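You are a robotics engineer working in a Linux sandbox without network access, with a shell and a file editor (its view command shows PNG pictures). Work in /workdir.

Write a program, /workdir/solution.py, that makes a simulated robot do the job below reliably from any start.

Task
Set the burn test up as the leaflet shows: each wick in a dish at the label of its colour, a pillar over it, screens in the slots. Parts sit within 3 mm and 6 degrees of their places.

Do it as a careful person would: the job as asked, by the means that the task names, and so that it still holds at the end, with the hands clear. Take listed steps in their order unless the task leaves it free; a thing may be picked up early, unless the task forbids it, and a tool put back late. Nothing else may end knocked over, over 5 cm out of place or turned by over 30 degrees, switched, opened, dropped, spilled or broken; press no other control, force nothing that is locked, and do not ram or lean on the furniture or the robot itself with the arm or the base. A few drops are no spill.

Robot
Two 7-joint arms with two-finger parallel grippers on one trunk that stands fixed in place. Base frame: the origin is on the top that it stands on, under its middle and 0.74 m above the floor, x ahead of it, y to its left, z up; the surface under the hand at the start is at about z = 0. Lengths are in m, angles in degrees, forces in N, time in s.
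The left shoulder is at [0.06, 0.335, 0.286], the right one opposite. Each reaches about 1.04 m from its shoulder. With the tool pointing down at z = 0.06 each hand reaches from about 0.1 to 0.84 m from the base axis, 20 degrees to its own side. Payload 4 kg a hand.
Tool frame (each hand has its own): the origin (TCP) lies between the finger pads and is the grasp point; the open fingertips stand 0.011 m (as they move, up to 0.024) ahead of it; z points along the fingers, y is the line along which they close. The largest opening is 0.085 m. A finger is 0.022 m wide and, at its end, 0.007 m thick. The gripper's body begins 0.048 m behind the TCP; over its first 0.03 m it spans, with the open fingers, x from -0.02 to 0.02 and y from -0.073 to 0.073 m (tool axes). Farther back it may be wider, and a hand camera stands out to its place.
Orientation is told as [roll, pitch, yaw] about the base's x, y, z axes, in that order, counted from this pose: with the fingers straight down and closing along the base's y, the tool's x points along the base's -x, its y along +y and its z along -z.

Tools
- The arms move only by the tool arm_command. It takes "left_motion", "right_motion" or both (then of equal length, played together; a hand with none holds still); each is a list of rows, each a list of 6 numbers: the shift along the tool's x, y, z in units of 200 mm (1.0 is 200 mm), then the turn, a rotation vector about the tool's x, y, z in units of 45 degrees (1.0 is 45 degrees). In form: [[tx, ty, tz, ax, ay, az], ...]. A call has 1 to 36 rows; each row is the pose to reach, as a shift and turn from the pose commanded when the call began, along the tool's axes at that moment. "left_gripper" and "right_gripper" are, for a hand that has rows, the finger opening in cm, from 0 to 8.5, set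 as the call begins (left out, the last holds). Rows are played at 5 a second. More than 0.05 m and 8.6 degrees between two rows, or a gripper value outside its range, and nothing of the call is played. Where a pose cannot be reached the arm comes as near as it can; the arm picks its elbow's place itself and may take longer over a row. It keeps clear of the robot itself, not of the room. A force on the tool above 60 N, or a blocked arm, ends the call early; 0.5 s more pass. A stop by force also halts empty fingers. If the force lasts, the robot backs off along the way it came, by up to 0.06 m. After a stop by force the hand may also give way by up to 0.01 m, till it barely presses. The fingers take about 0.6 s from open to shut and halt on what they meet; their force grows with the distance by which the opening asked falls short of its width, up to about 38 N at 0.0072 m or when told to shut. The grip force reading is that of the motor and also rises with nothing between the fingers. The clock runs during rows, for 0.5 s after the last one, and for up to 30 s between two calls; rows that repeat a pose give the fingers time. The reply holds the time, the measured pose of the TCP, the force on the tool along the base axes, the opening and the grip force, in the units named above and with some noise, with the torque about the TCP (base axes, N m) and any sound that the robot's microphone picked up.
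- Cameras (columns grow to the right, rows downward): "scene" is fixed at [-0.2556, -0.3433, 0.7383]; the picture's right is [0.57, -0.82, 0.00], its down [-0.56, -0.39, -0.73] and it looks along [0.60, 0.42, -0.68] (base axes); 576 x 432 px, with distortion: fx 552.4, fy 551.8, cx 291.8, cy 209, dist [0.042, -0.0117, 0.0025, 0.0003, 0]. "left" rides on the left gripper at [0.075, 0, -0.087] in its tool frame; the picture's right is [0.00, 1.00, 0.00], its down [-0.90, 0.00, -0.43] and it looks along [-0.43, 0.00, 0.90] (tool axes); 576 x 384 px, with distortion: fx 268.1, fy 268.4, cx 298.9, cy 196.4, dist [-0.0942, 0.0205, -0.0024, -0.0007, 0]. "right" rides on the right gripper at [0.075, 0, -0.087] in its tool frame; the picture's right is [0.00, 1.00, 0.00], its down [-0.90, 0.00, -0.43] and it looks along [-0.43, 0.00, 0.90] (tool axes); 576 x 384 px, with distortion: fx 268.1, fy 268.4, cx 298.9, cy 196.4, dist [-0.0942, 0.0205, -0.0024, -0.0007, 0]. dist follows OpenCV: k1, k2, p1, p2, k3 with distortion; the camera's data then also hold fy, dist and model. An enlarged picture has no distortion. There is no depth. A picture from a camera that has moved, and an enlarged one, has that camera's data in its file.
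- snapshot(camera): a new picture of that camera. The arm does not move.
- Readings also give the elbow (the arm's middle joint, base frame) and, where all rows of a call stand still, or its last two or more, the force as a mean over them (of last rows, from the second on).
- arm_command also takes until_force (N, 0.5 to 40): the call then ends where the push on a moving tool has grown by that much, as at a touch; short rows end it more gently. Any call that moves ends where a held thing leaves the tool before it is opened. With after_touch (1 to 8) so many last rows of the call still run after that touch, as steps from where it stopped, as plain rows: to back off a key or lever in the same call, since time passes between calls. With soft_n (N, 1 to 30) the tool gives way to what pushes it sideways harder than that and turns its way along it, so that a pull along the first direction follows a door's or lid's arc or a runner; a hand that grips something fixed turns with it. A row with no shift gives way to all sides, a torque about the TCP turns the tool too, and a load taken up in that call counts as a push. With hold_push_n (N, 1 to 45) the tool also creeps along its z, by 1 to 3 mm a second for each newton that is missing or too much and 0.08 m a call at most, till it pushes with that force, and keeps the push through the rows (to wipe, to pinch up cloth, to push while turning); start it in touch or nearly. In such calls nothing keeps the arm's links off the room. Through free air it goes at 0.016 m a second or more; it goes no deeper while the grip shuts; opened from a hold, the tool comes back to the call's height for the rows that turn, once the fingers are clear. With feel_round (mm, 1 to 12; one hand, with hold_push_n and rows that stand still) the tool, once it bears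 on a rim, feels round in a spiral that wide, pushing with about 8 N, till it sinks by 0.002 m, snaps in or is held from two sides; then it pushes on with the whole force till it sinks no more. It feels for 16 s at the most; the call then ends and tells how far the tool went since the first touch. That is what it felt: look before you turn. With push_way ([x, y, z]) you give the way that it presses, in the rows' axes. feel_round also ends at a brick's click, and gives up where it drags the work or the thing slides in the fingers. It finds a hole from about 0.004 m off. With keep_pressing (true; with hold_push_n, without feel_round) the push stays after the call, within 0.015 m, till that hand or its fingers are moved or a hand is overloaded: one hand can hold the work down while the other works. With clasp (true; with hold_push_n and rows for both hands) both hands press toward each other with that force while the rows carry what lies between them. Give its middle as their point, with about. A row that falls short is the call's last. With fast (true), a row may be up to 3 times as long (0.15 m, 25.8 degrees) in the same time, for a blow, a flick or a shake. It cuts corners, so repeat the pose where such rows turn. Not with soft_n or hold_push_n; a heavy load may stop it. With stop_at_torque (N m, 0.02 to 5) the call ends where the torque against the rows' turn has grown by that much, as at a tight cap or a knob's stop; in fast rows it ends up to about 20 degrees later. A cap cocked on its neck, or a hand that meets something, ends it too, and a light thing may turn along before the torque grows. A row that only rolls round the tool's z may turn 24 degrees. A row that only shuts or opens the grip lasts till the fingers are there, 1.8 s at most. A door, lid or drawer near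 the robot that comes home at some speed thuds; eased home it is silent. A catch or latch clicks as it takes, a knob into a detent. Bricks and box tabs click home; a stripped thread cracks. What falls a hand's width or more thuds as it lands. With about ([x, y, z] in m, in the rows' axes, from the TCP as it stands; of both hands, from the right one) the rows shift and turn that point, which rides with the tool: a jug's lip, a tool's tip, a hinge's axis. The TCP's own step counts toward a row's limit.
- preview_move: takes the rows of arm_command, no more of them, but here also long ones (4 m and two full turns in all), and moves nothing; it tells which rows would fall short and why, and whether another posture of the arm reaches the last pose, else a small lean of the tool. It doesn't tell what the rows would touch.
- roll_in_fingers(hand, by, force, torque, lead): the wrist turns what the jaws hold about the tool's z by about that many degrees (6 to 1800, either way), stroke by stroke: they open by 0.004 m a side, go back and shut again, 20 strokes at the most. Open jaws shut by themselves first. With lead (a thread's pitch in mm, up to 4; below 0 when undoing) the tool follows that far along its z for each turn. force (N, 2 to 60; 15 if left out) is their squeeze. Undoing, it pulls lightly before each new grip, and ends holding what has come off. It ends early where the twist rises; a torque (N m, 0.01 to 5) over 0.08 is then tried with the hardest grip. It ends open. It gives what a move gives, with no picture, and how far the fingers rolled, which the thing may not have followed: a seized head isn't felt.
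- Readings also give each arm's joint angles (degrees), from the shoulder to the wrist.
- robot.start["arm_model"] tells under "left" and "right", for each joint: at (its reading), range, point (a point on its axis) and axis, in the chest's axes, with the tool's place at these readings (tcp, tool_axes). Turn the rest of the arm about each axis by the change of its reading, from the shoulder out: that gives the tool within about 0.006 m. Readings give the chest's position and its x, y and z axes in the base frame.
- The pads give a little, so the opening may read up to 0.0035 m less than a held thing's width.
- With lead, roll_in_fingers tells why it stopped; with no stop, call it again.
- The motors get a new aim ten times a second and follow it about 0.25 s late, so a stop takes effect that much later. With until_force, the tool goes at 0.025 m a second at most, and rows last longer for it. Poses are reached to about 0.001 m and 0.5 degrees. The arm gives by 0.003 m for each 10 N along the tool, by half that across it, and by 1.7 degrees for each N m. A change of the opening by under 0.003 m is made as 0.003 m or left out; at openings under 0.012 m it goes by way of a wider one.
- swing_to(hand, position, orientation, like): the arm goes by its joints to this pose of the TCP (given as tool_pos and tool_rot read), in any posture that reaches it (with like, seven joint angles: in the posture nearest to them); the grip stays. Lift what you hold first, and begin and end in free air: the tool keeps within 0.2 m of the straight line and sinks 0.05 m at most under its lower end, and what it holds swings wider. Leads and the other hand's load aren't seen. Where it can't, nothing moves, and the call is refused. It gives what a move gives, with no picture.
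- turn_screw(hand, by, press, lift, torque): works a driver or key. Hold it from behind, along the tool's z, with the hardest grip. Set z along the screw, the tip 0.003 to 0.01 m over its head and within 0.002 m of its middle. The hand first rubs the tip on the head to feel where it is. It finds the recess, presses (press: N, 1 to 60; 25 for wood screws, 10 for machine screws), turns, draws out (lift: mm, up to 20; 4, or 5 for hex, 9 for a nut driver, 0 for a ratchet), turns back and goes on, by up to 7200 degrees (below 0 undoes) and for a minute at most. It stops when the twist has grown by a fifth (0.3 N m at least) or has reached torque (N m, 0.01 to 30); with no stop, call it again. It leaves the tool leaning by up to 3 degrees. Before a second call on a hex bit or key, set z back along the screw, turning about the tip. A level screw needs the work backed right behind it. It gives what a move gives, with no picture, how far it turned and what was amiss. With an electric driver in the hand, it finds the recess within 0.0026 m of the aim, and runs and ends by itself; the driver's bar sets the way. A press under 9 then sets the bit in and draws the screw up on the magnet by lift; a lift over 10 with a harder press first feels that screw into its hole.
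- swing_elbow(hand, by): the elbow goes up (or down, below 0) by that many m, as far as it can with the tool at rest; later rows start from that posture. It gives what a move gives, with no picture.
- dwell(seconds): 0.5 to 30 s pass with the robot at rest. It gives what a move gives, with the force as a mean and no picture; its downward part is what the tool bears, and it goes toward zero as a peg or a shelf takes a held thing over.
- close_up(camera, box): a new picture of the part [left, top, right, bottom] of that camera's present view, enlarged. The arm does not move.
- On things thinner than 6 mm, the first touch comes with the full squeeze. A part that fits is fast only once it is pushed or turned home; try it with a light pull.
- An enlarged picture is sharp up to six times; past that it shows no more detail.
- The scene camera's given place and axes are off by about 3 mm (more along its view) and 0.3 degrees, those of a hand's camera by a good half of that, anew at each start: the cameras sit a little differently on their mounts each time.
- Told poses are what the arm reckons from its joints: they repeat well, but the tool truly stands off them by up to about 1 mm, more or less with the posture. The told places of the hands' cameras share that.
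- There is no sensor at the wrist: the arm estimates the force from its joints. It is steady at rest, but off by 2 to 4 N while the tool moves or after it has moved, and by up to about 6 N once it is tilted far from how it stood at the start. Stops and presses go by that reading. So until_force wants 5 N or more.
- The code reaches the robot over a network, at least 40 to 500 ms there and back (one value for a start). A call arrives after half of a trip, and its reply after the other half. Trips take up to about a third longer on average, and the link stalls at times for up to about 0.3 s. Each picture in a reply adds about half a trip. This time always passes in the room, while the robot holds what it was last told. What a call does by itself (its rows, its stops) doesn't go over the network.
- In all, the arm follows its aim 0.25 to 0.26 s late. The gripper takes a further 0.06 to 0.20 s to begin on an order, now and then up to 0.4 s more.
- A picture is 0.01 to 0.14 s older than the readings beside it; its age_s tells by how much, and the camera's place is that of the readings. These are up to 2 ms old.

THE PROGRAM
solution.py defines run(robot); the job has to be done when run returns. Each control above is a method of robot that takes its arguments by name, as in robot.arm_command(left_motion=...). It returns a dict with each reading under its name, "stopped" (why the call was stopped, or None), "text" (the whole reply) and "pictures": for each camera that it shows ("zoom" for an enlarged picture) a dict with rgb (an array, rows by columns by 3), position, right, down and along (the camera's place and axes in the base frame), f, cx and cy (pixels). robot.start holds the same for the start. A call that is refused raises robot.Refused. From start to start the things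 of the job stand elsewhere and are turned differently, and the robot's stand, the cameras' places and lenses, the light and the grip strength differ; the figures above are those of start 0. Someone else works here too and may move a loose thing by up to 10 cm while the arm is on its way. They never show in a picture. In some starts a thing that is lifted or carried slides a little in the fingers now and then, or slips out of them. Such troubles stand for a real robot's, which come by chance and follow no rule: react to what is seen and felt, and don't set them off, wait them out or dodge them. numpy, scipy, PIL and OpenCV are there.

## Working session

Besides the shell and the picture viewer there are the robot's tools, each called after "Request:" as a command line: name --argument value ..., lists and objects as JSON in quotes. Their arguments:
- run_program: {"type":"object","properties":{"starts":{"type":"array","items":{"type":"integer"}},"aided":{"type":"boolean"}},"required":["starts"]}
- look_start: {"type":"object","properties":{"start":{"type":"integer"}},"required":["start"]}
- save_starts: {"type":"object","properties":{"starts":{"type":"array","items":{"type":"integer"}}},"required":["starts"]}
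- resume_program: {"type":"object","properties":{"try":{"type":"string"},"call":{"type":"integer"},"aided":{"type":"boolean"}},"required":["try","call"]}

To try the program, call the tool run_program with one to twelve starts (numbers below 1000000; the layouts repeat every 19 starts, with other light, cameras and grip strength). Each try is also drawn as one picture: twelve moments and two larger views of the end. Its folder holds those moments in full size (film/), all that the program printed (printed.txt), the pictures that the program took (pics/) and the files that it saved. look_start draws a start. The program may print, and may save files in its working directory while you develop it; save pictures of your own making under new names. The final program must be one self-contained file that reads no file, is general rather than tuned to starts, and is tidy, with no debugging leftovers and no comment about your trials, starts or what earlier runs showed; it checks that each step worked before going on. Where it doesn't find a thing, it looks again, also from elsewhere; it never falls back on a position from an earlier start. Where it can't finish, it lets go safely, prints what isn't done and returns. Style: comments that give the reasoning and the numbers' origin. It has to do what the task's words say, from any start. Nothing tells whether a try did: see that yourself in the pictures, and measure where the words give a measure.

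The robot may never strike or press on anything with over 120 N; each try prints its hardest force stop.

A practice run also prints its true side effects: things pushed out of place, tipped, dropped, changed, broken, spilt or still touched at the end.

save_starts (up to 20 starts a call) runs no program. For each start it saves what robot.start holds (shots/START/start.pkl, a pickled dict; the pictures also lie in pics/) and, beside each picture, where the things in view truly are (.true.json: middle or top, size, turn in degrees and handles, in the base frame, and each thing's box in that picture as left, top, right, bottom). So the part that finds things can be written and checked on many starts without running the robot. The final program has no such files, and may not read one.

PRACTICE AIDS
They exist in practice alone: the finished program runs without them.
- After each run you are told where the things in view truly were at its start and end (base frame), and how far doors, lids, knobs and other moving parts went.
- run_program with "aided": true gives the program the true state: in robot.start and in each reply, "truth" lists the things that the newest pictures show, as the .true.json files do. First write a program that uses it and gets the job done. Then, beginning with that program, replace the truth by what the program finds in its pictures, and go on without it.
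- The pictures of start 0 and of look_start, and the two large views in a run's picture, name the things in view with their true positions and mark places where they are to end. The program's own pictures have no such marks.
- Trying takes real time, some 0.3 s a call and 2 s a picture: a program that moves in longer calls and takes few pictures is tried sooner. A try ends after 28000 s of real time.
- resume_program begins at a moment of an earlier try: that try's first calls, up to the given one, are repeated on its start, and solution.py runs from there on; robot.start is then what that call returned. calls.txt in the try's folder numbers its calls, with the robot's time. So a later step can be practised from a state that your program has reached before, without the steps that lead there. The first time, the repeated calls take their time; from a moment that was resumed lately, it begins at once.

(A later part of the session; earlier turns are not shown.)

```bash
cd /workdir; ls; wc -l src/*.py; cat src/a_head.py
```

```text
dev
pics
runs
shots
solution.py
src
start0
view
  160 src/a_head.py
  276 src/b_fit.py
  184 src/c_find.py
  620 total
"""Sets up the wick burn test: dishes, wicks, pillars and screens go onto the slab in that order.

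The hand cameras survey the table, and every part is located by fitting its outline to the
pictures. For each part a grasp is chosen that the arm can reach, clear of everything else, both
where the part lies and at its place; so lying and leaning parts are stood up on the way. The held
part and the slab are measured in one picture just before the part is set down by touch.

Lengths are in m and angles in degrees. A pose is a 4 x 4 matrix in the base frame. The frame of
a part has its origin in the middle of its foot and its z up its axis.
"""
import itertools
from dataclasses import dataclass

import cv2
import numpy as np
from scipy import ndimage
from scipy.spatial.transform import Rotation

MM = 1e-3
UP = np.array([0.0, 0.0, 1.0])
HANDS = ("left", "right")

# ---------------------------------------------------------------------------------------------
# The things of the job. Sizes were measured in enlarged pictures, depths by touch.
# ---------------------------------------------------------------------------------------------
# The slab's frame lies on the table under its middle: x along the row of recesses, labels at -y.
SLAB_HALF = np.array([140, 55]) * MM
SLAB_TOP = 24 * MM
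RECESS_X, RECESS_Y, RECESS_R = np.array([-100, 0, 100]) * MM, 8 * MM, 27.6 * MM
LABEL_Y, LABEL_HALF = -39 * MM, np.array([30, 11]) * MM
SLOT_X, SLOT_Y, SLOT_HALF = np.array([-50, 50]) * MM, 4 * MM, np.array([2.1, 40.6]) * MM
BOARD_TOP = 9 * MM

# Half the width (the radius of the round ones) and the height of each kind of part.
HALF = {"dish": 27 * MM, "wick": 10 * MM, "pillar": 19 * MM, "screen": 40 * MM}
HEIGHT = {"dish": 20 * MM, "wick": 68 * MM, "pillar": 52 * MM, "screen": 95 * MM}
# How high its foot stands when it is in its place: the recess is 9 mm deep, the seat for the
# wick's tab lies 4 mm and the dish's floor 7 mm over the dish's foot, and the slot is 15 mm deep.
SEATED = {"dish": 15 * MM, "wick": 19 * MM, "pillar": 22 * MM, "screen": 9 * MM}
DISH_BORE, STEM_R, SCREEN_HALF_THICK = 24 * MM, 1.35 * MM, 1.5 * MM

# Colours as weights on the logarithms of R, G and B. They sum to zero, so exposure and shade cancel.
HUES = {"red": np.array([1.0, -1.0, 0.0]), "green": np.array([-0.7, 1.0, -0.3]),
        "blue": np.array([-0.8, -0.2, 1.0])}
YELLOW = np.array([-0.5, 1.5, -1.0])
WHITE = np.full(3, 1 / 3)
# A soft lens washes the colour out of a thin stem sooner than its darkness, so both count.
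STEM_HUES = {colour: hue - 0.35 * WHITE for colour, hue in HUES.items()}


@dataclass(eq=False)
class Part:
    kind: str
    pose: np.ndarray
    colour: str = ""

    @property
    def name(self):
        return f"{self.colour} {self.kind}".strip()

    @property
    def middle(self):
        return place(self.pose, UP * HEIGHT[self.kind] / 2)


# ---------------------------------------------------------------------------------------------
# Geometry
# ---------------------------------------------------------------------------------------------
def unit(v):
    return v / np.maximum(np.linalg.norm(v, axis=-1, keepdims=True), 1e-12)


def pose_of(position=(0, 0, 0), turn=np.eye(3)):
    pose = np.eye(4)
    pose[:3, :3], pose[:3, 3] = turn, position
    return pose


def about(axis, degrees):
    """The rotation matrix for a turn about the x, y or z axis."""
    return Rotation.from_euler(axis, degrees, degrees=True).as_matrix()


def place(pose, points):
    return points @ pose[:3, :3].T + pose[:3, 3]


def inverse(pose):
    return pose_of(-pose[:3, :3].T @ pose[:3, 3], pose[:3, :3].T)


def shifted(pose, shift):
    return pose_of(pose[:3, 3] + shift, pose[:3, :3])


def twisted(pose, twist, pivot):
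    """The pose turned by the rotation vector twist[3:] about pivot, then shifted by twist[:3]."""
    turn = Rotation.from_rotvec(twist[3:]).as_matrix()
    return pose_of(pivot + twist[:3] - turn @ pivot, turn) @ pose


def least_turn(a, b):
    """The smallest rotation that takes direction a to direction b."""
    return Rotation.align_vectors([b], [a])[0].as_matrix()


def angle_between(a, b):
    return np.degrees(np.arccos(np.clip(np.sum(unit(a) * unit(b), axis=-1), -1, 1)))


def tilt_of(pose):
    return angle_between(pose[:3, 2], UP)


def turn_between(a, b):
    """The angle between the orientations of two poses."""
    return np.degrees(Rotation.from_matrix(a[:3, :3].T @ b[:3, :3]).magnitude())


def gap_between(a, b):
    return np.linalg.norm(a - b, axis=-1)


def corners_2d(half):
    return np.array([(-1, -1), (1, -1), (1, 1), (-1, 1)]) * half


def corners(low, high):
    return np.stack(np.meshgrid(*zip(low, high), indexing="ij"), -1).reshape(-1, 3)


# ---------------------------------------------------------------------------------------------
# The hand, as boxes in the tool frame (measured in pictures of the other hand)
# ---------------------------------------------------------------------------------------------
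PAD_HALF = 11 * MM
TOOL_DOWN = np.diag([-1.0, 1.0, -1.0])  # the tool's axes at roll, pitch and yaw 0


def tip_of(gap):
    """How far the fingertips stand ahead of the TCP: they swing on a 57 mm link, which gives the
    stated 11 mm when open and 24 mm when shut."""
    return 24.2 * MM - 57 * MM * (1 - np.sqrt(1 - ((gap / 2 - 6 * MM) / (57 * MM)) ** 2))


def finger_boxes(shut, wide):
    """The room that pads, finger backs, knuckles and links take between two openings."""
    inner, outer, tip, back = shut / 2 / MM, wide / 2 / MM, tip_of(shut) / MM, tip_of(wide) / MM
    boxes = np.array([[[-11, inner, back - 38], [11, outer + 7, tip]],
                      [[-8, inner + 7, back - 44], [8, outer + 13, tip - 6]],
                      [[-14, inner, back - 58], [14, outer + 32, tip - 42]],
                      [[-20, 0, -85], [20, 67, tip - 58]]]) * MM
    mirrored = boxes.copy()
    mirrored[:, :, 1] = -boxes[:, ::-1, 1]
    return np.concatenate([boxes, mirrored])


# Palm, body, cable box, camera and the vision module behind it.
BODY_BOXES = np.array([[[-20, -42, -100], [20, 42, -48]], [[-38, -38, -150], [38, 38, -95]],
                       [[-56, -14, -125], [-29, 14, -82]], [[30, -15, -135], [100, 15, -82]],
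                       [[35, -47, -175], [82, 47, -135]]]) * MM
```

```bash
cd /workdir; cat src/b_fit.py
```

```text
# ---------------------------------------------------------------------------------------------
# Pictures, and outlines fitted to them
# ---------------------------------------------------------------------------------------------
class View:
    """An enlarged (so undistorted) picture of a hand camera."""

    def __init__(self, picture, hand, tool, gap, mount):
        self.hand, self.tool, self.mount = hand, tool, mount
        self.f, self.centre = picture["f"], np.array([picture["cx"], picture["cy"]])
        axes = np.column_stack([picture[key] for key in ("right", "down", "along")])
        self.told = pose_of(picture["position"], Rotation.from_matrix(axes).as_matrix())
        # The offset of 15 grey levels keeps the grain of dark areas from growing in the logarithm.
        self.log = cv2.GaussianBlur(np.log(picture["rgb"].astype(np.float32) + 15), (0, 0), 0.8)
        self.size = np.array(self.log.shape[1::-1])
        self.clear = np.ones(self.log.shape[:2], np.uint8)
        for low, high in finger_boxes(gap, gap)[[0, 1, 2, 4, 5, 6]]:
            self.cover(self.clear, place(tool, corners(low - 0.5 * MM, high + 0.5 * MM)))

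    @property
    def camera(self):
        """The told pose, corrected by the hand's mount error (shared by all views of that hand)."""
        return self.told @ self.mount

    def project(self, points):
        local = place(inverse(self.camera), points)
        depth = np.maximum(local[..., 2:], 0.01)
        return self.f * local[..., :2] / depth + self.centre, depth[..., 0]

    def ray(self, pixel):
        return unit(self.camera[:3, :3] @ np.append((pixel - self.centre) / self.f, 1))

    def cover(self, mask, points):
        """Blanks the convex hull of these points in a mask."""
        cv2.fillConvexPoly(mask, cv2.convexHull(np.rint(self.project(points)[0]).astype(np.int32)), 0)

    def read(self, image, pixels):
        """Bilinear samples of an image at a 2-D array of pixels; zero outside of it."""
        return cv2.remap(image, pixels.astype(np.float32), None, cv2.INTER_LINEAR)

    def shows(self, pixels, mask=None):
        inside = np.all((pixels > 3) & (pixels < self.size - 4), axis=-1)
        u, v = np.moveaxis(np.clip(np.rint(pixels), 0, self.size - 1).astype(int), -1, 0)
        return inside & ((self.clear if mask is None else mask)[v, u] > 0)


# An outline is an array of samples [point, direction of the edge, hue], made for an eye in the
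# thing's frame. With a hue, only a fall of that hue toward the edge's right counts as an edge.
def line(a, b, count, hue=(0, 0, 0)):
    a, b = np.asarray(a, float), np.asarray(b, float)
    points = a + (np.arange(count)[:, None] + 0.5) / count * (b - a)
    return np.hstack([points, np.tile(np.append(unit(b - a), hue), (count, 1))])


def ring(radius, z, count):
    angle = (np.arange(count) + 0.5) * 2 * np.pi / count
    cos, sin, zero = np.cos(angle), np.sin(angle), np.zeros(count)
    return np.column_stack([radius * cos, radius * sin, zero + z, -sin, cos] + [zero] * 4)


def rectangle(x, y, half, z, pitch, hue=(0, 0, 0)):
    ends = [np.array([x + dx, y + dy, z]) for dx, dy in corners_2d(half)]
    return np.vstack([line(a, b, max(4, int(gap_between(a, b) / pitch)), hue)
                      for a, b in zip(ends, ends[1:] + ends[:1])])


def flanks(radius, low, high, eye, count, hue=(0, 0, 0)):
    """The two straight edges of a cylinder's silhouette."""
    toward = unit(eye * [1, 1, 0])
    cos = min(radius / max(np.hypot(*eye[:2]), 1e-6), 1)
    ahead, side = radius * cos * toward, radius * np.sqrt(1 - cos ** 2) * np.cross(UP, toward)
    return np.vstack([line(ahead + side + low * UP, ahead + side + high * UP, count, hue),
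                      line(ahead - side + high * UP, ahead - side + low * UP, count, hue)])


def facing(samples, eye):
    """Those samples of a ring at which the cylinder's wall faces the eye."""
    return samples[np.sum((eye - samples[:, :3])[:, :2] * samples[:, :2], axis=1) > 0]


def dish_outline(eye, sunk=0.0):
    radius, top = HALF["dish"], HEIGHT["dish"]
    if eye[2] < top:
        return np.vstack([ring(radius, 0, 48), facing(ring(radius, top, 48), eye)])
    # The conical seat in the floor shows where the line of sight clears the wall.
    seat = ring(12.5 * MM, 7 * MM, 24)
    sight = eye - seat[:, :3]
    at_rim = seat[:, :2] + sight[:, :2] * (top - seat[:, 2:3]) / sight[:, 2:]
    return np.vstack([ring(radius, top, 48), ring(DISH_BORE, top, 48), facing(ring(radius, sunk, 40), eye),
                      seat[np.linalg.norm(at_rim, axis=1) < DISH_BORE - MM]])


def pillar_outline(eye):
    """The foot has a funnel 16 mm wide, the top a chamfer of 1 mm and the 3.8 mm bore."""
    radius, top = HALF["pillar"], HEIGHT["pillar"]
    foot, shoulder = ring(radius, 0, 40), ring(radius, top - MM, 40)
    samples = [flanks(radius, 3 * MM, top - 3 * MM, eye, 16)] if np.hypot(*eye[:2]) > 2 * radius else []
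    samples += [foot, ring(8 * MM, 0, 16)] if eye[2] < 0 else [facing(foot, eye)]
    if eye[2] > top:
        samples += [facing(shoulder, -eye), facing(ring(radius - MM, top, 40), eye), ring(1.9 * MM, top, 12)]
    else:
        samples += [facing(shoulder, eye)]
    return np.vstack(samples)


def wick_outline(eye, colour):
    """The tab, the coloured stem above its 6.5 mm collar, and the stem's two ends."""
    hue, top, collar = STEM_HUES[colour], HEIGHT["wick"], 6.5 * MM
    toward = unit(eye * [1, 1, 0])
    side = 0.5 * STEM_R * np.cross(UP, toward)
    # Of each round end the picture shows the half that sticks out farthest.
    tip = top * UP - STEM_R * toward * (1 if eye[2] > top else -1)
    root = collar * UP + STEM_R * toward
    # Seen edge-on, the tab is just a stroke that any straight edge could stand in for.
    tab = ring(HALF["wick"], 0.8 * MM, 10 + int(26 * abs(unit(eye)[2])))
    return np.vstack([tab, flanks(STEM_R, 9 * MM, top - MM, eye, 24, hue),
                      line(tip + side, tip - side, 5, hue), line(root - side, root + side, 3, hue)])


def screen_outline(eye):
    """The faces mirror their surroundings, but the top edge shines. Of the upright edges those
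    count that belong to a face which is turned to the eye."""
    half, top = np.array([HALF["screen"], SCREEN_HALF_THICK]), HEIGHT["screen"]
    samples = [rectangle(0, 0, half, top, 3 * MM, WHITE)]
    for corner in corners_2d(half):
        if np.any(np.sign(corner) * eye[:2] > half):
            samples.append(line([*corner, 20 * MM], [*corner, top - 3 * MM], 10))
    return np.vstack(samples)


def slab_outline(labels):
    samples = [rectangle(0, 0, SLAB_HALF, SLAB_TOP, 10 * MM)]
    samples += [rectangle(x, SLOT_Y, SLOT_HALF, SLAB_TOP, 5 * MM) for x in SLOT_X]
    samples += [rectangle(x, LABEL_Y, LABEL_HALF, SLAB_TOP, 3 * MM, HUES[colour])
                for x, colour in zip(RECESS_X, labels)]
    samples = np.vstack(samples)
    return lambda eye: samples


def outline_of(part):
    if part.kind == "wick":
        return lambda eye: wick_outline(eye, part.colour)
    return {"dish": dish_outline, "pillar": pillar_outline, "screen": screen_outline}[part.kind]


BLOOM = 1.1  # leaves the labels and slots their true size in the pictures
RANDOM = np.random.default_rng(0)
PEAKS = 5  # edges kept for each sample
FAINT_EDGE = 0.03  # change of log colour per pixel that counts half; the grain gives about 0.01


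@dataclass
class Edges:
    """What the pictures show across each visible sample of an outline. Offsets are in m at the
    sample's depth; a small motion of the sample changes them by its part along the normal."""
    points: np.ndarray
    normals: np.ndarray
    offsets: np.ndarray
    weights: np.ndarray
    blur: np.ndarray
    tinted: np.ndarray

    @staticmethod
    def join(many):
        return Edges(*(np.concatenate(field_) for field_ in zip(*(vars(e).values() for e in many))))

    def slopes(self, pivot):
        """How the offsets depend on a twist about the pivot."""
        return np.hstack([self.normals, np.cross(self.points - pivot, self.normals)])

    def support(self):
        """For each sample, how well an edge backs it where it now lies (0 to 1)."""
        return np.max(self.weights * np.exp(-0.5 * (self.offsets / self.blur[:, None]) ** 2), axis=1)


def find_edges(outline, pose, view, span, hidden_by=()):
    """Searches a view for edges up to span to both sides of the outline."""
    camera, mask = view.camera, view.clear.copy()
    for points in hidden_by:
        view.cover(mask, points)
    samples = outline(place(inverse(pose), camera[:3, 3]))
    samples = samples[view.shows(view.project(place(pose, samples[:, :3]))[0], mask)]
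    points, hues = place(pose, samples[:, :3]), samples[:, 6:]
    if not len(points):
        return Edges(points, points, np.zeros((0, PEAKS)), np.zeros((0, PEAKS)), np.zeros(0), np.zeros(0, bool))
    pixels, depth = view.project(points)
    normals = unit(np.cross(points - camera[:3, 3], samples[:, 3:6] @ pose[:3, :3].T))
    across = normals @ camera[:3, :2]
    pixel = depth / view.f * np.linalg.norm(across, axis=1)
    reach = int(np.clip(span / np.median(pixel), 5, 80)) + 2
    steps = np.arange(-reach, reach + 1)
    profile = pixels[:, None] + steps[:, None] * unit(across)[:, None]
    colours = view.read(view.log, profile)
    fall = (colours[:, :-2] - colours[:, 2:]) / 2
    grey = fall.mean(axis=2)
    # Without a hue any change counts; one of colour counts more than one of shade.
    plain = np.sqrt(grey ** 2 + 2 * np.sum((fall - grey[..., None]) ** 2, axis=2))
    tinted = hues.any(axis=1)
    strength = np.where(tinted[:, None], np.einsum("msc,mc->ms", fall, hues), plain)
    before, here, after = strength[:, :-2], strength[:, 1:-1], strength[:, 2:]
    peaks = np.where((here > before) & (here >= after) & view.shows(profile[:, 2:-2], mask), np.maximum(here, 0), 0)
    # A parabola places the peak between pixels. The lens blurs light, not its logarithm, which
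    # pushes the peak to the dark side by about its slope times its width squared: take that back.
    bend = np.maximum(2 * here - before - after, 1e-6)
    exact = steps[2:-2] + np.clip((0.5 * (after - before) - BLOOM * grey[:, 1:-1] * here) / bend, -1.5, 1.5)
    best = np.argsort(-peaks, axis=1)[:, :PEAKS]
    peaks, exact = np.take_along_axis(peaks, best, 1), np.take_along_axis(exact, best, 1)
    # The told poses of the camera are good to about 0.3 mm from one view to the next.
    return Edges(points, normals, exact * pixel[:, None], peaks ** 2 / (peaks ** 2 + FAINT_EDGE ** 2),
                 np.hypot(0.8 * pixel, 0.3 * MM), tinted)


def settle(edges, slopes, prior, starts, span):
    """The step that lays the samples on their edges, in units of the expected spread.

    Each start is drawn to the nearest strong edges within a window that narrows from span down to
    the blur (so outliers drop out); the start that ends with most support wins. prior is the way
    that has been gone already, which costs its square."""
    # Neighbouring samples share their errors, so each one counts as a quarter of a measurement.
    scaled = slopes / (2 * edges.blur[:, None])
    products = (scaled[:, :, None] * scaled[:, None, :]).reshape(len(scaled), -1)
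    steps, size = starts, len(prior)
    for share in (0.3, 0.2, 0.12, 0.06, 0, 0):
        misses = edges.offsets - (steps @ slopes.T)[..., None]
        pulls = edges.weights * np.exp(-0.5 * (misses / np.maximum(share * span, edges.blur)[:, None]) ** 2)
        best = pulls.argmax(axis=2)[..., None]
        miss, pull = np.take_along_axis(misses, best, 2)[..., 0], np.take_along_axis(pulls, best, 2)[..., 0]
        normal = (pull @ products).reshape(-1, size, size) + np.eye(size)
        slope = (pull * miss / (2 * edges.blur)) @ scaled - (prior + steps)
        steps = steps + np.linalg.solve(normal, slope[..., None])[..., 0]
    return steps[np.argmax(pull.sum(axis=1) - np.sum((prior + steps) ** 2, axis=1))]


def fit(outline, pose, views, spread, pivot, axes=np.eye(3), hidden_by=()):
    """Fits an outline to the views. spread gives the expected error along (mm) and about (degrees)
    the axes through the pivot. Returns the pose and the edges that are found there."""
    spread = np.append(np.multiply(spread[:3], MM), np.radians(spread[3:]))
    basis = np.kron(np.eye(2), axes) * spread
    size = np.max(gap_between(place(pose, outline(UP)[:, :3]), pivot))
    span = 2.5 * np.hypot(spread[:3].max(), 0.7 * size * spread[3:].max())
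    way = np.zeros(6)
    for share, count in ((1, 48), (0.4, 12), (0.1, 1)):
        edges = Edges.join([find_edges(outline, pose, view, share * span, hidden_by) for view in views])
        if len(edges.points) < 12:
            return pose, edges
        starts = share * RANDOM.standard_normal((count, 6)) * (np.arange(count) > 0)[:, None]
        step = settle(edges, edges.slopes(pivot) @ basis, way, starts, share * span / 2)
        twist = basis @ step
        pose, pivot, way = twisted(pose, twist, pivot), pivot + twist[:3], way + step
    return pose, Edges.join([find_edges(outline, pose, view, 0, hidden_by) for view in views])


def score_of(edges):
    """The share of an outline that the pictures back."""
    return edges.support().mean() if len(edges.points) >= 12 else 0.0


def calibrate(views, outline, slab):
    """Corrects the mount of one hand's camera (told to about 2 mm and 0.2 degrees) from views of
    the slab at several turns of the wrist, and returns the slab's pose as that hand sees it."""
    mount, way = views[0].mount, np.zeros(9)
    spread = np.append(np.array([2, 2, 3, 5, 5]) * MM, np.radians([0.2, 0.2, 0.2, 2]))
    for span in np.array([10, 6, 3, 1, 0]) * MM:
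        found, slopes = [], []
        for view in views:
            edges, camera = find_edges(outline, slab, view, span), view.camera
            by_camera = -edges.slopes(camera[:3, 3]) @ np.kron(np.eye(2), camera[:3, :3])
            by_slab = edges.slopes(slab[:3, 3])
            found.append(edges)
            slopes.append(np.hstack([by_camera[:, :3], by_slab[:, :2], by_camera[:, 3:], by_slab[:, 5:]]))
        step = settle(Edges.join(found), np.vstack(slopes) * spread, way, np.zeros((1, 9)), span)
        way, change = way + step, step * spread
        mount[:] = mount @ pose_of(change[:3], Rotation.from_rotvec(change[5:8]).as_matrix())
        slab = twisted(slab, np.array([*change[3:5], 0, 0, 0, change[8]]), slab[:3, 3])
    return slab
```

```bash
cd /workdir; cat src/c_find.py; cat dev/tv.py; cat dev/tfind.py
```

```text
# ---------------------------------------------------------------------------------------------
# Finding the things in the survey pictures
# ---------------------------------------------------------------------------------------------
# Plans of the table: cell [row, column] lies at x = PLAN_X + row * CELL, y = PLAN_Y + column * CELL.
CELL, PLAN_X, PLAN_Y, PLAN_SHAPE = 2 * MM, -0.02, -0.46, (350, 640)


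SEEN = {'dish': 0.3, 'wick': 0.35, 'pillar': 0.45, 'screen': 0.3}


def cell_point(row, column, z):
    return np.stack(np.broadcast_arrays(PLAN_X + row * CELL, PLAN_Y + column * CELL, z), -1)


def cell_of(points):
    index = np.rint((points[..., :2] - [PLAN_X, PLAN_Y]) / CELL).astype(int)
    return np.clip(index[..., 0], 0, PLAN_SHAPE[0] - 1), np.clip(index[..., 1], 0, PLAN_SHAPE[1] - 1)


def balanced(view):
    """Log colours with the table at zero: it is grey and fills most of a survey picture."""
    greyish = np.abs(view.log - view.log.mean(axis=2, keepdims=True)).max(axis=2) < 0.22
    return view.log - np.median(view.log[greyish & (view.clear > 0)], axis=0)


def plan_of(views, cues, z):
    """The mean of one cue picture per view on the plane at height z. What really lies at that
    height falls on the same cells from all views; the rest is smeared out."""
    total, count = 0, 0
    for view, cue in zip(views, cues):
        lens = np.array([[view.f, 0, view.centre[0]], [0, view.f, view.centre[1]], [0, 0, 1]])
        cells = np.array([[0, CELL, PLAN_X], [CELL, 0, PLAN_Y], [0, 0, z], [0, 0, 1]])
        seen = view.clear.astype(np.float32)[..., None]
        both = cv2.warpPerspective(np.dstack([cue, np.ones_like(seen)]).astype(np.float32) * seen,
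                                   lens @ inverse(view.camera)[:3] @ cells, PLAN_SHAPE[::-1],
                                   flags=cv2.INTER_LINEAR | cv2.WARP_INVERSE_MAP)
        total, count = total + both[..., :-1], count + both[..., -1:]
    return np.squeeze(total / np.maximum(count, 2))


def blobs(plan, z, radius, most):
    """The middles of the most marked patches of about that radius in a plan."""
    size = radius / CELL
    marked = cv2.GaussianBlur(plan, (0, 0), 0.5 * size) - cv2.GaussianBlur(plan, (0, 0), 1.2 * size)
    rows, columns = np.nonzero((marked == ndimage.maximum_filter(marked, int(1.5 * size))) & (marked > 0.05))
    best = np.argsort(-marked[rows, columns])[:most]
    return cell_point(rows[best], columns[best], z)


def thin(cue, level):
    """0 to 1 where a cue stands out by level in a line of under 11 pixels."""
    ridge = cv2.morphologyEx(cue.astype(np.float32), cv2.MORPH_TOPHAT, np.ones((11, 11), np.uint8))
    return cv2.dilate(np.clip(ridge / level - 0.4, 0, 1), np.ones((3, 3), np.uint8))


def streaks(volume, heights, shortest, longest):
    """Middle and direction of each straight run of marked cells in a stack of plans."""
    labels, _ = ndimage.label(volume > 0.55, np.ones((3, 3, 3)))
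    for index, box in enumerate(ndimage.find_objects(labels), 1):
        level, row, column = (cells + part.start for cells, part in zip(np.nonzero(labels[box] == index), box))
        if len(level) < 10:
            continue
        points, weights = cell_point(row, column, heights[level]), volume[level, row, column] - 0.5
        middle = np.average(points, axis=0, weights=weights)
        variance, axes = np.linalg.eigh(np.cov(points.T, aweights=weights))
        if shortest < np.sqrt(12 * variance[2]) < longest and variance[1] < 0.4 * variance[2]:
            yield middle, axes[:, 2]


def views_of(point, views):
    """The views that show a point; those of one hand if it has three, as the arms differ by 1 mm."""
    showing = [view for view in views if view.shows(view.project(point)[0])]
    own = max(([view for view in showing if view.hand == hand] for hand in HANDS), key=len)
    return own if len(own) >= 3 else showing


def find_slab(views):
    """The slab's pose and the colours of its labels from -x to +x, or None."""
    colours = [balanced(view) for view in views]
    plans = plan_of(views, [np.clip(c @ np.array(list(HUES.values())).T - 0.3, 0, 0.4) / 0.4 for c in colours], SLAB_TOP)
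    spots = {colour: blobs(plans[..., i].copy(), SLAB_TOP, 15 * MM, 8) for i, colour in enumerate(HUES)}
    best, best_score = None, 0.45
    for labels in itertools.permutations(HUES):
        for first, middle, last in itertools.product(*(spots[colour] for colour in labels)):
            # A blob may lie anywhere along its 60 mm label.
            if abs(gap_between(first, last) - 0.2) > 0.05 or gap_between((first + last) / 2, middle) > 0.04:
                continue
            along = unit(last - first)
            turn = np.column_stack([along, np.cross(UP, along), UP])
            pose = pose_of((first + middle + last) / 3 - turn @ [0, LABEL_Y, SLAB_TOP], turn)
            pose, edges = fit(slab_outline(labels), pose, views_of(middle, views), (12, 4, 0, 0, 0, 2), pose[:3, 3], turn)
            if score_of(edges) > best_score:
                best, best_score = (pose, labels), score_of(edges)
    return best


def posed(kind, middle, axis, colour=""):
    return Part(kind, pose_of(middle - axis * HEIGHT[kind] / 2, least_turn(UP, axis)), colour)


def guesses(kind, views):
    """Rough poses in which parts of a kind may lie, each with the spread of its error."""
    colours = [balanced(view) for view in views]
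    whites = [np.clip(c.min(axis=2) / 0.5, 0, 1) for c in colours]
    headings = about("z", np.arange(0, 360, 30))[:, :, 0]
    if kind == "dish":
        for spot in blobs(plan_of(views, whites, 24 * MM), 18 * MM, HALF[kind], 10):
            for axis in (UP, *unit(UP + 0.3 * headings[::2])):
                yield posed(kind, spot, axis), (4, 4, 4, 7, 7, 0)
    elif kind == "pillar":
        yellows = [np.clip((c @ YELLOW - 0.25) / 0.35, 0, 1) for c in colours]
        # The top of a standing pillar may be burnt out to white.
        tops = plan_of(views, [np.maximum(y, np.clip(c[..., 1] / 0.5 - 0.5, 0, 1)) for y, c in zip(yellows, colours)], 57 * MM)
        for spot in blobs(tops, 31 * MM, HALF[kind], 24):
            yield posed(kind, spot, UP), (5, 5, 5, 2, 2, 0)
        for spot in blobs(plan_of(views, yellows, 26 * MM), 22 * MM, HALF[kind], 14):
            for axis in headings[:6]:
                yield posed(kind, spot, axis), (6, 6, 4, 3, 3, 10)
    elif kind == "wick":
        heights = np.arange(2, 92, 4) * MM
        cues = [np.dstack([thin(c @ hue, 0.2) for hue in STEM_HUES.values()]) for c in colours]
        volume = np.stack([plan_of(views, cues, z) for z in heights])
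        tabs = blobs(plan_of(views, whites, 7 * MM), 40 * MM, HALF[kind], 30)
        for i, colour in enumerate(HUES):
            for middle, axis in streaks(volume[..., i], heights, 25 * MM, 100 * MM):
                for sign in (1, -1):
                    yield posed(kind, middle - sign * axis * 3 * MM, sign * axis, colour), (6, 6, 6, 7, 7, 7)
            for spot in tabs:
                yield posed(kind, spot, UP, colour), (3, 3, 4, 1, 1, 0)
    else:
        top = np.array([BOARD_TOP + HEIGHT[kind]])
        plan = plan_of(views, [thin(c.min(axis=2), 0.25) for c in colours], top[0])
        for middle, axis in streaks(plan[None], top, 45 * MM, 110 * MM):
            turn = np.column_stack([axis, np.cross(UP, axis), UP])
            yield Part(kind, pose_of(middle - UP * HEIGHT[kind], turn)), (4, 4, 2, 2, 2, 2)


def evidence(part, edges):
    """The share of a part's outline that the pictures back; of a wick, stem and tab each."""
    if part.kind != "wick" or min(edges.tinted.sum(), (~edges.tinted).sum()) < 6:
        return score_of(edges)
    support = edges.support()
    return np.sqrt(support[edges.tinted].mean() * support[~edges.tinted].mean())


def stem_colour(part, views):
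    """Which hue stands out most along a wick's stem, against the ground 4 mm to both sides."""
    stem, contrasts = place(part.pose, np.linspace(20, 64, 20)[:, None] * MM * UP), []
    for view in views:
        side = unit(np.cross(stem - view.camera[:3, 3], part.pose[:3, 2]))
        pixels = view.project(stem + np.array([-4, 0, 4])[:, None, None] * MM * side)[0]
        left, middle, right = view.read(view.log, pixels)
        contrasts.append((middle - (left + right) / 2)[view.shows(pixels).all(axis=0)])
    contrast = np.median(np.vstack(contrasts + [np.zeros(3)]), axis=0)
    return max(HUES, key=lambda colour: contrast @ HUES[colour])


def refit(part, views, spread, axes=np.eye(3), hidden_by=()):
    """The part as these views show it, and the evidence for it."""
    pose, edges = fit(outline_of(part), part.pose, views, spread, part.middle, axes, hidden_by)
    return Part(part.kind, pose, part.colour), evidence(part, edges)


def find_parts(kind, views):
    """The parts of a kind that two or more views show, the surest first."""
    found = []
    for guess, spread in guesses(kind, views):
        showing = views_of(guess.middle, views)
        if len(showing) < 2:
            continue
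        part, score = refit(guess, showing, spread)
        if score > 0.7 * SEEN[kind]:
            # A second search from there gets out of near misses, and tries a pillar end for end.
            again = [part, posed(kind, part.middle, -part.pose[:3, 2])] if kind == "pillar" else [part]
            found += [(part, score)] + [refit(other, showing, spread) for other in again]
    kept = []
    for part, score in sorted(found, key=lambda entry: -entry[1]):
        if score > SEEN[kind] and all(gap_between(part.middle, other.middle) > 20 * MM for other in kept):
            if kind != "wick" or stem_colour(part, views) == part.colour:
                part.score = score
                kept.append(part)
    return kept
# offline helpers on top of src
import glob,time,sys
exec(open('/workdir/dev/meas.py').read())
for f in sorted(glob.glob('/workdir/src/[a-c]_*.py')): exec(compile(open(f).read(),f,'exec'))
def toolpose(v): return pose_of(v['pos'],Rotation.from_euler('xyz',v['rot'],degrees=True).as_matrix()@TOOL_DOWN)
def mkviews(d,mounts=None):
    mounts=mounts or {h:np.eye(4) for h in HANDS}; out=[]
    for v in d['views']:
        w=View(v['pic'],v['hand'],toolpose(v),v['gap'],mounts[v['hand']]); w.tag=v['tag']; w.rgb=v['pic']['rgb']; w.truth=v.get('truth'); w.gap=v['gap']; out.append(w)
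    return out,mounts
def trueslab(T):
    t=[t for t in T if 'slab' in t['name']][0]; return pose_of([*t['centre'][:2],0],about('z',t['yaw']))
def yaw(P): return np.degrees(np.arctan2(P[1,0],P[0,0]))
def draw(view,outline,pose,im=None,k=1,hidden_by=()):
    im=cv2.resize(view.rgb,None,fx=k,fy=k,interpolation=cv2.INTER_CUBIC) if im is None else im
    e=find_edges(outline,pose,view,0,hidden_by)
    if len(e.points):
        for p,s in zip(view.project(e.points)[0],e.support()): cv2.circle(im,tuple(np.rint(((p+0.5)*k-0.5)*8).astype(int)),8,(0,255,255) if s>0.5 else (255,0,255),-1,cv2.LINE_AA,3)
    return im
LAB=('red','green','blue')
def calib(s):
    d=survey(s); V,M=mkviews(d); S=trueslab(d['truth']); P={}
    for h in HANDS: P[h]=calibrate([v for v in V if v.hand==h and v.tag in('cal','wide')],slab_outline(LAB),S)
    return d,V,M,P
KIND={'drip dish':'dish','wick':'wick','pillar':'pillar','draught':'screen'}
def trueparts(T):
    out=[]
    for t in T:
        for k,kind in KIND.items():
            if k in t['name']:
                R=about('z',t['yaw']) if kind=='screen' else np.eye(3)
                p=Part(kind,pose_of(np.array(t['centre'])-UP*HEIGHT[kind]/2,R),t['name'].split()[0] if kind=='wick' else ''); p.t=t; out.append(p)
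    return out
def crop(view,outline,pose,size=400,pad=1.25,hidden_by=()):
    s=outline(place(inverse(pose),view.camera[:3,3])); uv=view.project(place(pose,s[:,:3]))[0]
    c=(uv.min(0)+uv.max(0))/2; r=max((uv.max(0)-uv.min(0)).max()/2*pad,20); k=size/2/r
    A=np.array([[k,0,size/2-k*c[0]],[0,k,size/2-k*c[1]]]); im=cv2.warpAffine(view.rgb,A,(size,size),flags=cv2.INTER_CUBIC)
    e=find_edges(outline,pose,view,0,hidden_by)
    if len(e.points):
        for p,s in zip(view.project(e.points)[0],e.support()): cv2.circle(im,tuple(np.rint((A[:,:2]@p+A[:,2])*8).astype(int)),9,(0,255,255) if s>0.5 else (255,0,255),-1,cv2.LINE_AA,3)
    return im
exec(open('dev/tv.py').read())
kinds=sys.argv[1].split(',')
for s in (eval(sys.argv[2]) if len(sys.argv)>2 else range(19)):
    d,V,M,P=calib(s); W=[v for v in V if v.tag=='wide']; TP=trueparts(d['truth'])
    for kind in kinds:
        t=time.time(); o=[]
        for p in find_parts(kind,W)[:4]:
            q=min([q for q in TP if q.kind==kind],key=lambda q:gap_between(q.middle,p.middle)); e=gap_between(q.middle,p.middle)*1000
            o.append('%.2f '%p.score+('e%.1f t%d/%d%s'%(e,round(tilt_of(p.pose)),q.t['tilt'],' COL' if p.colour!=q.colour else '')+(' h%d/%d'%(np.degrees(np.arctan2(p.pose[1,2],p.pose[0,2])),q.t['yaw']) if q.t['tilt']>80 else '') if e<15 else 'FALSE(%d,%d,%d)'%tuple(p.middle*1000)))
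        print(s,kind,' | '.join(o),'%.1fs'%(time.time()-t))
```

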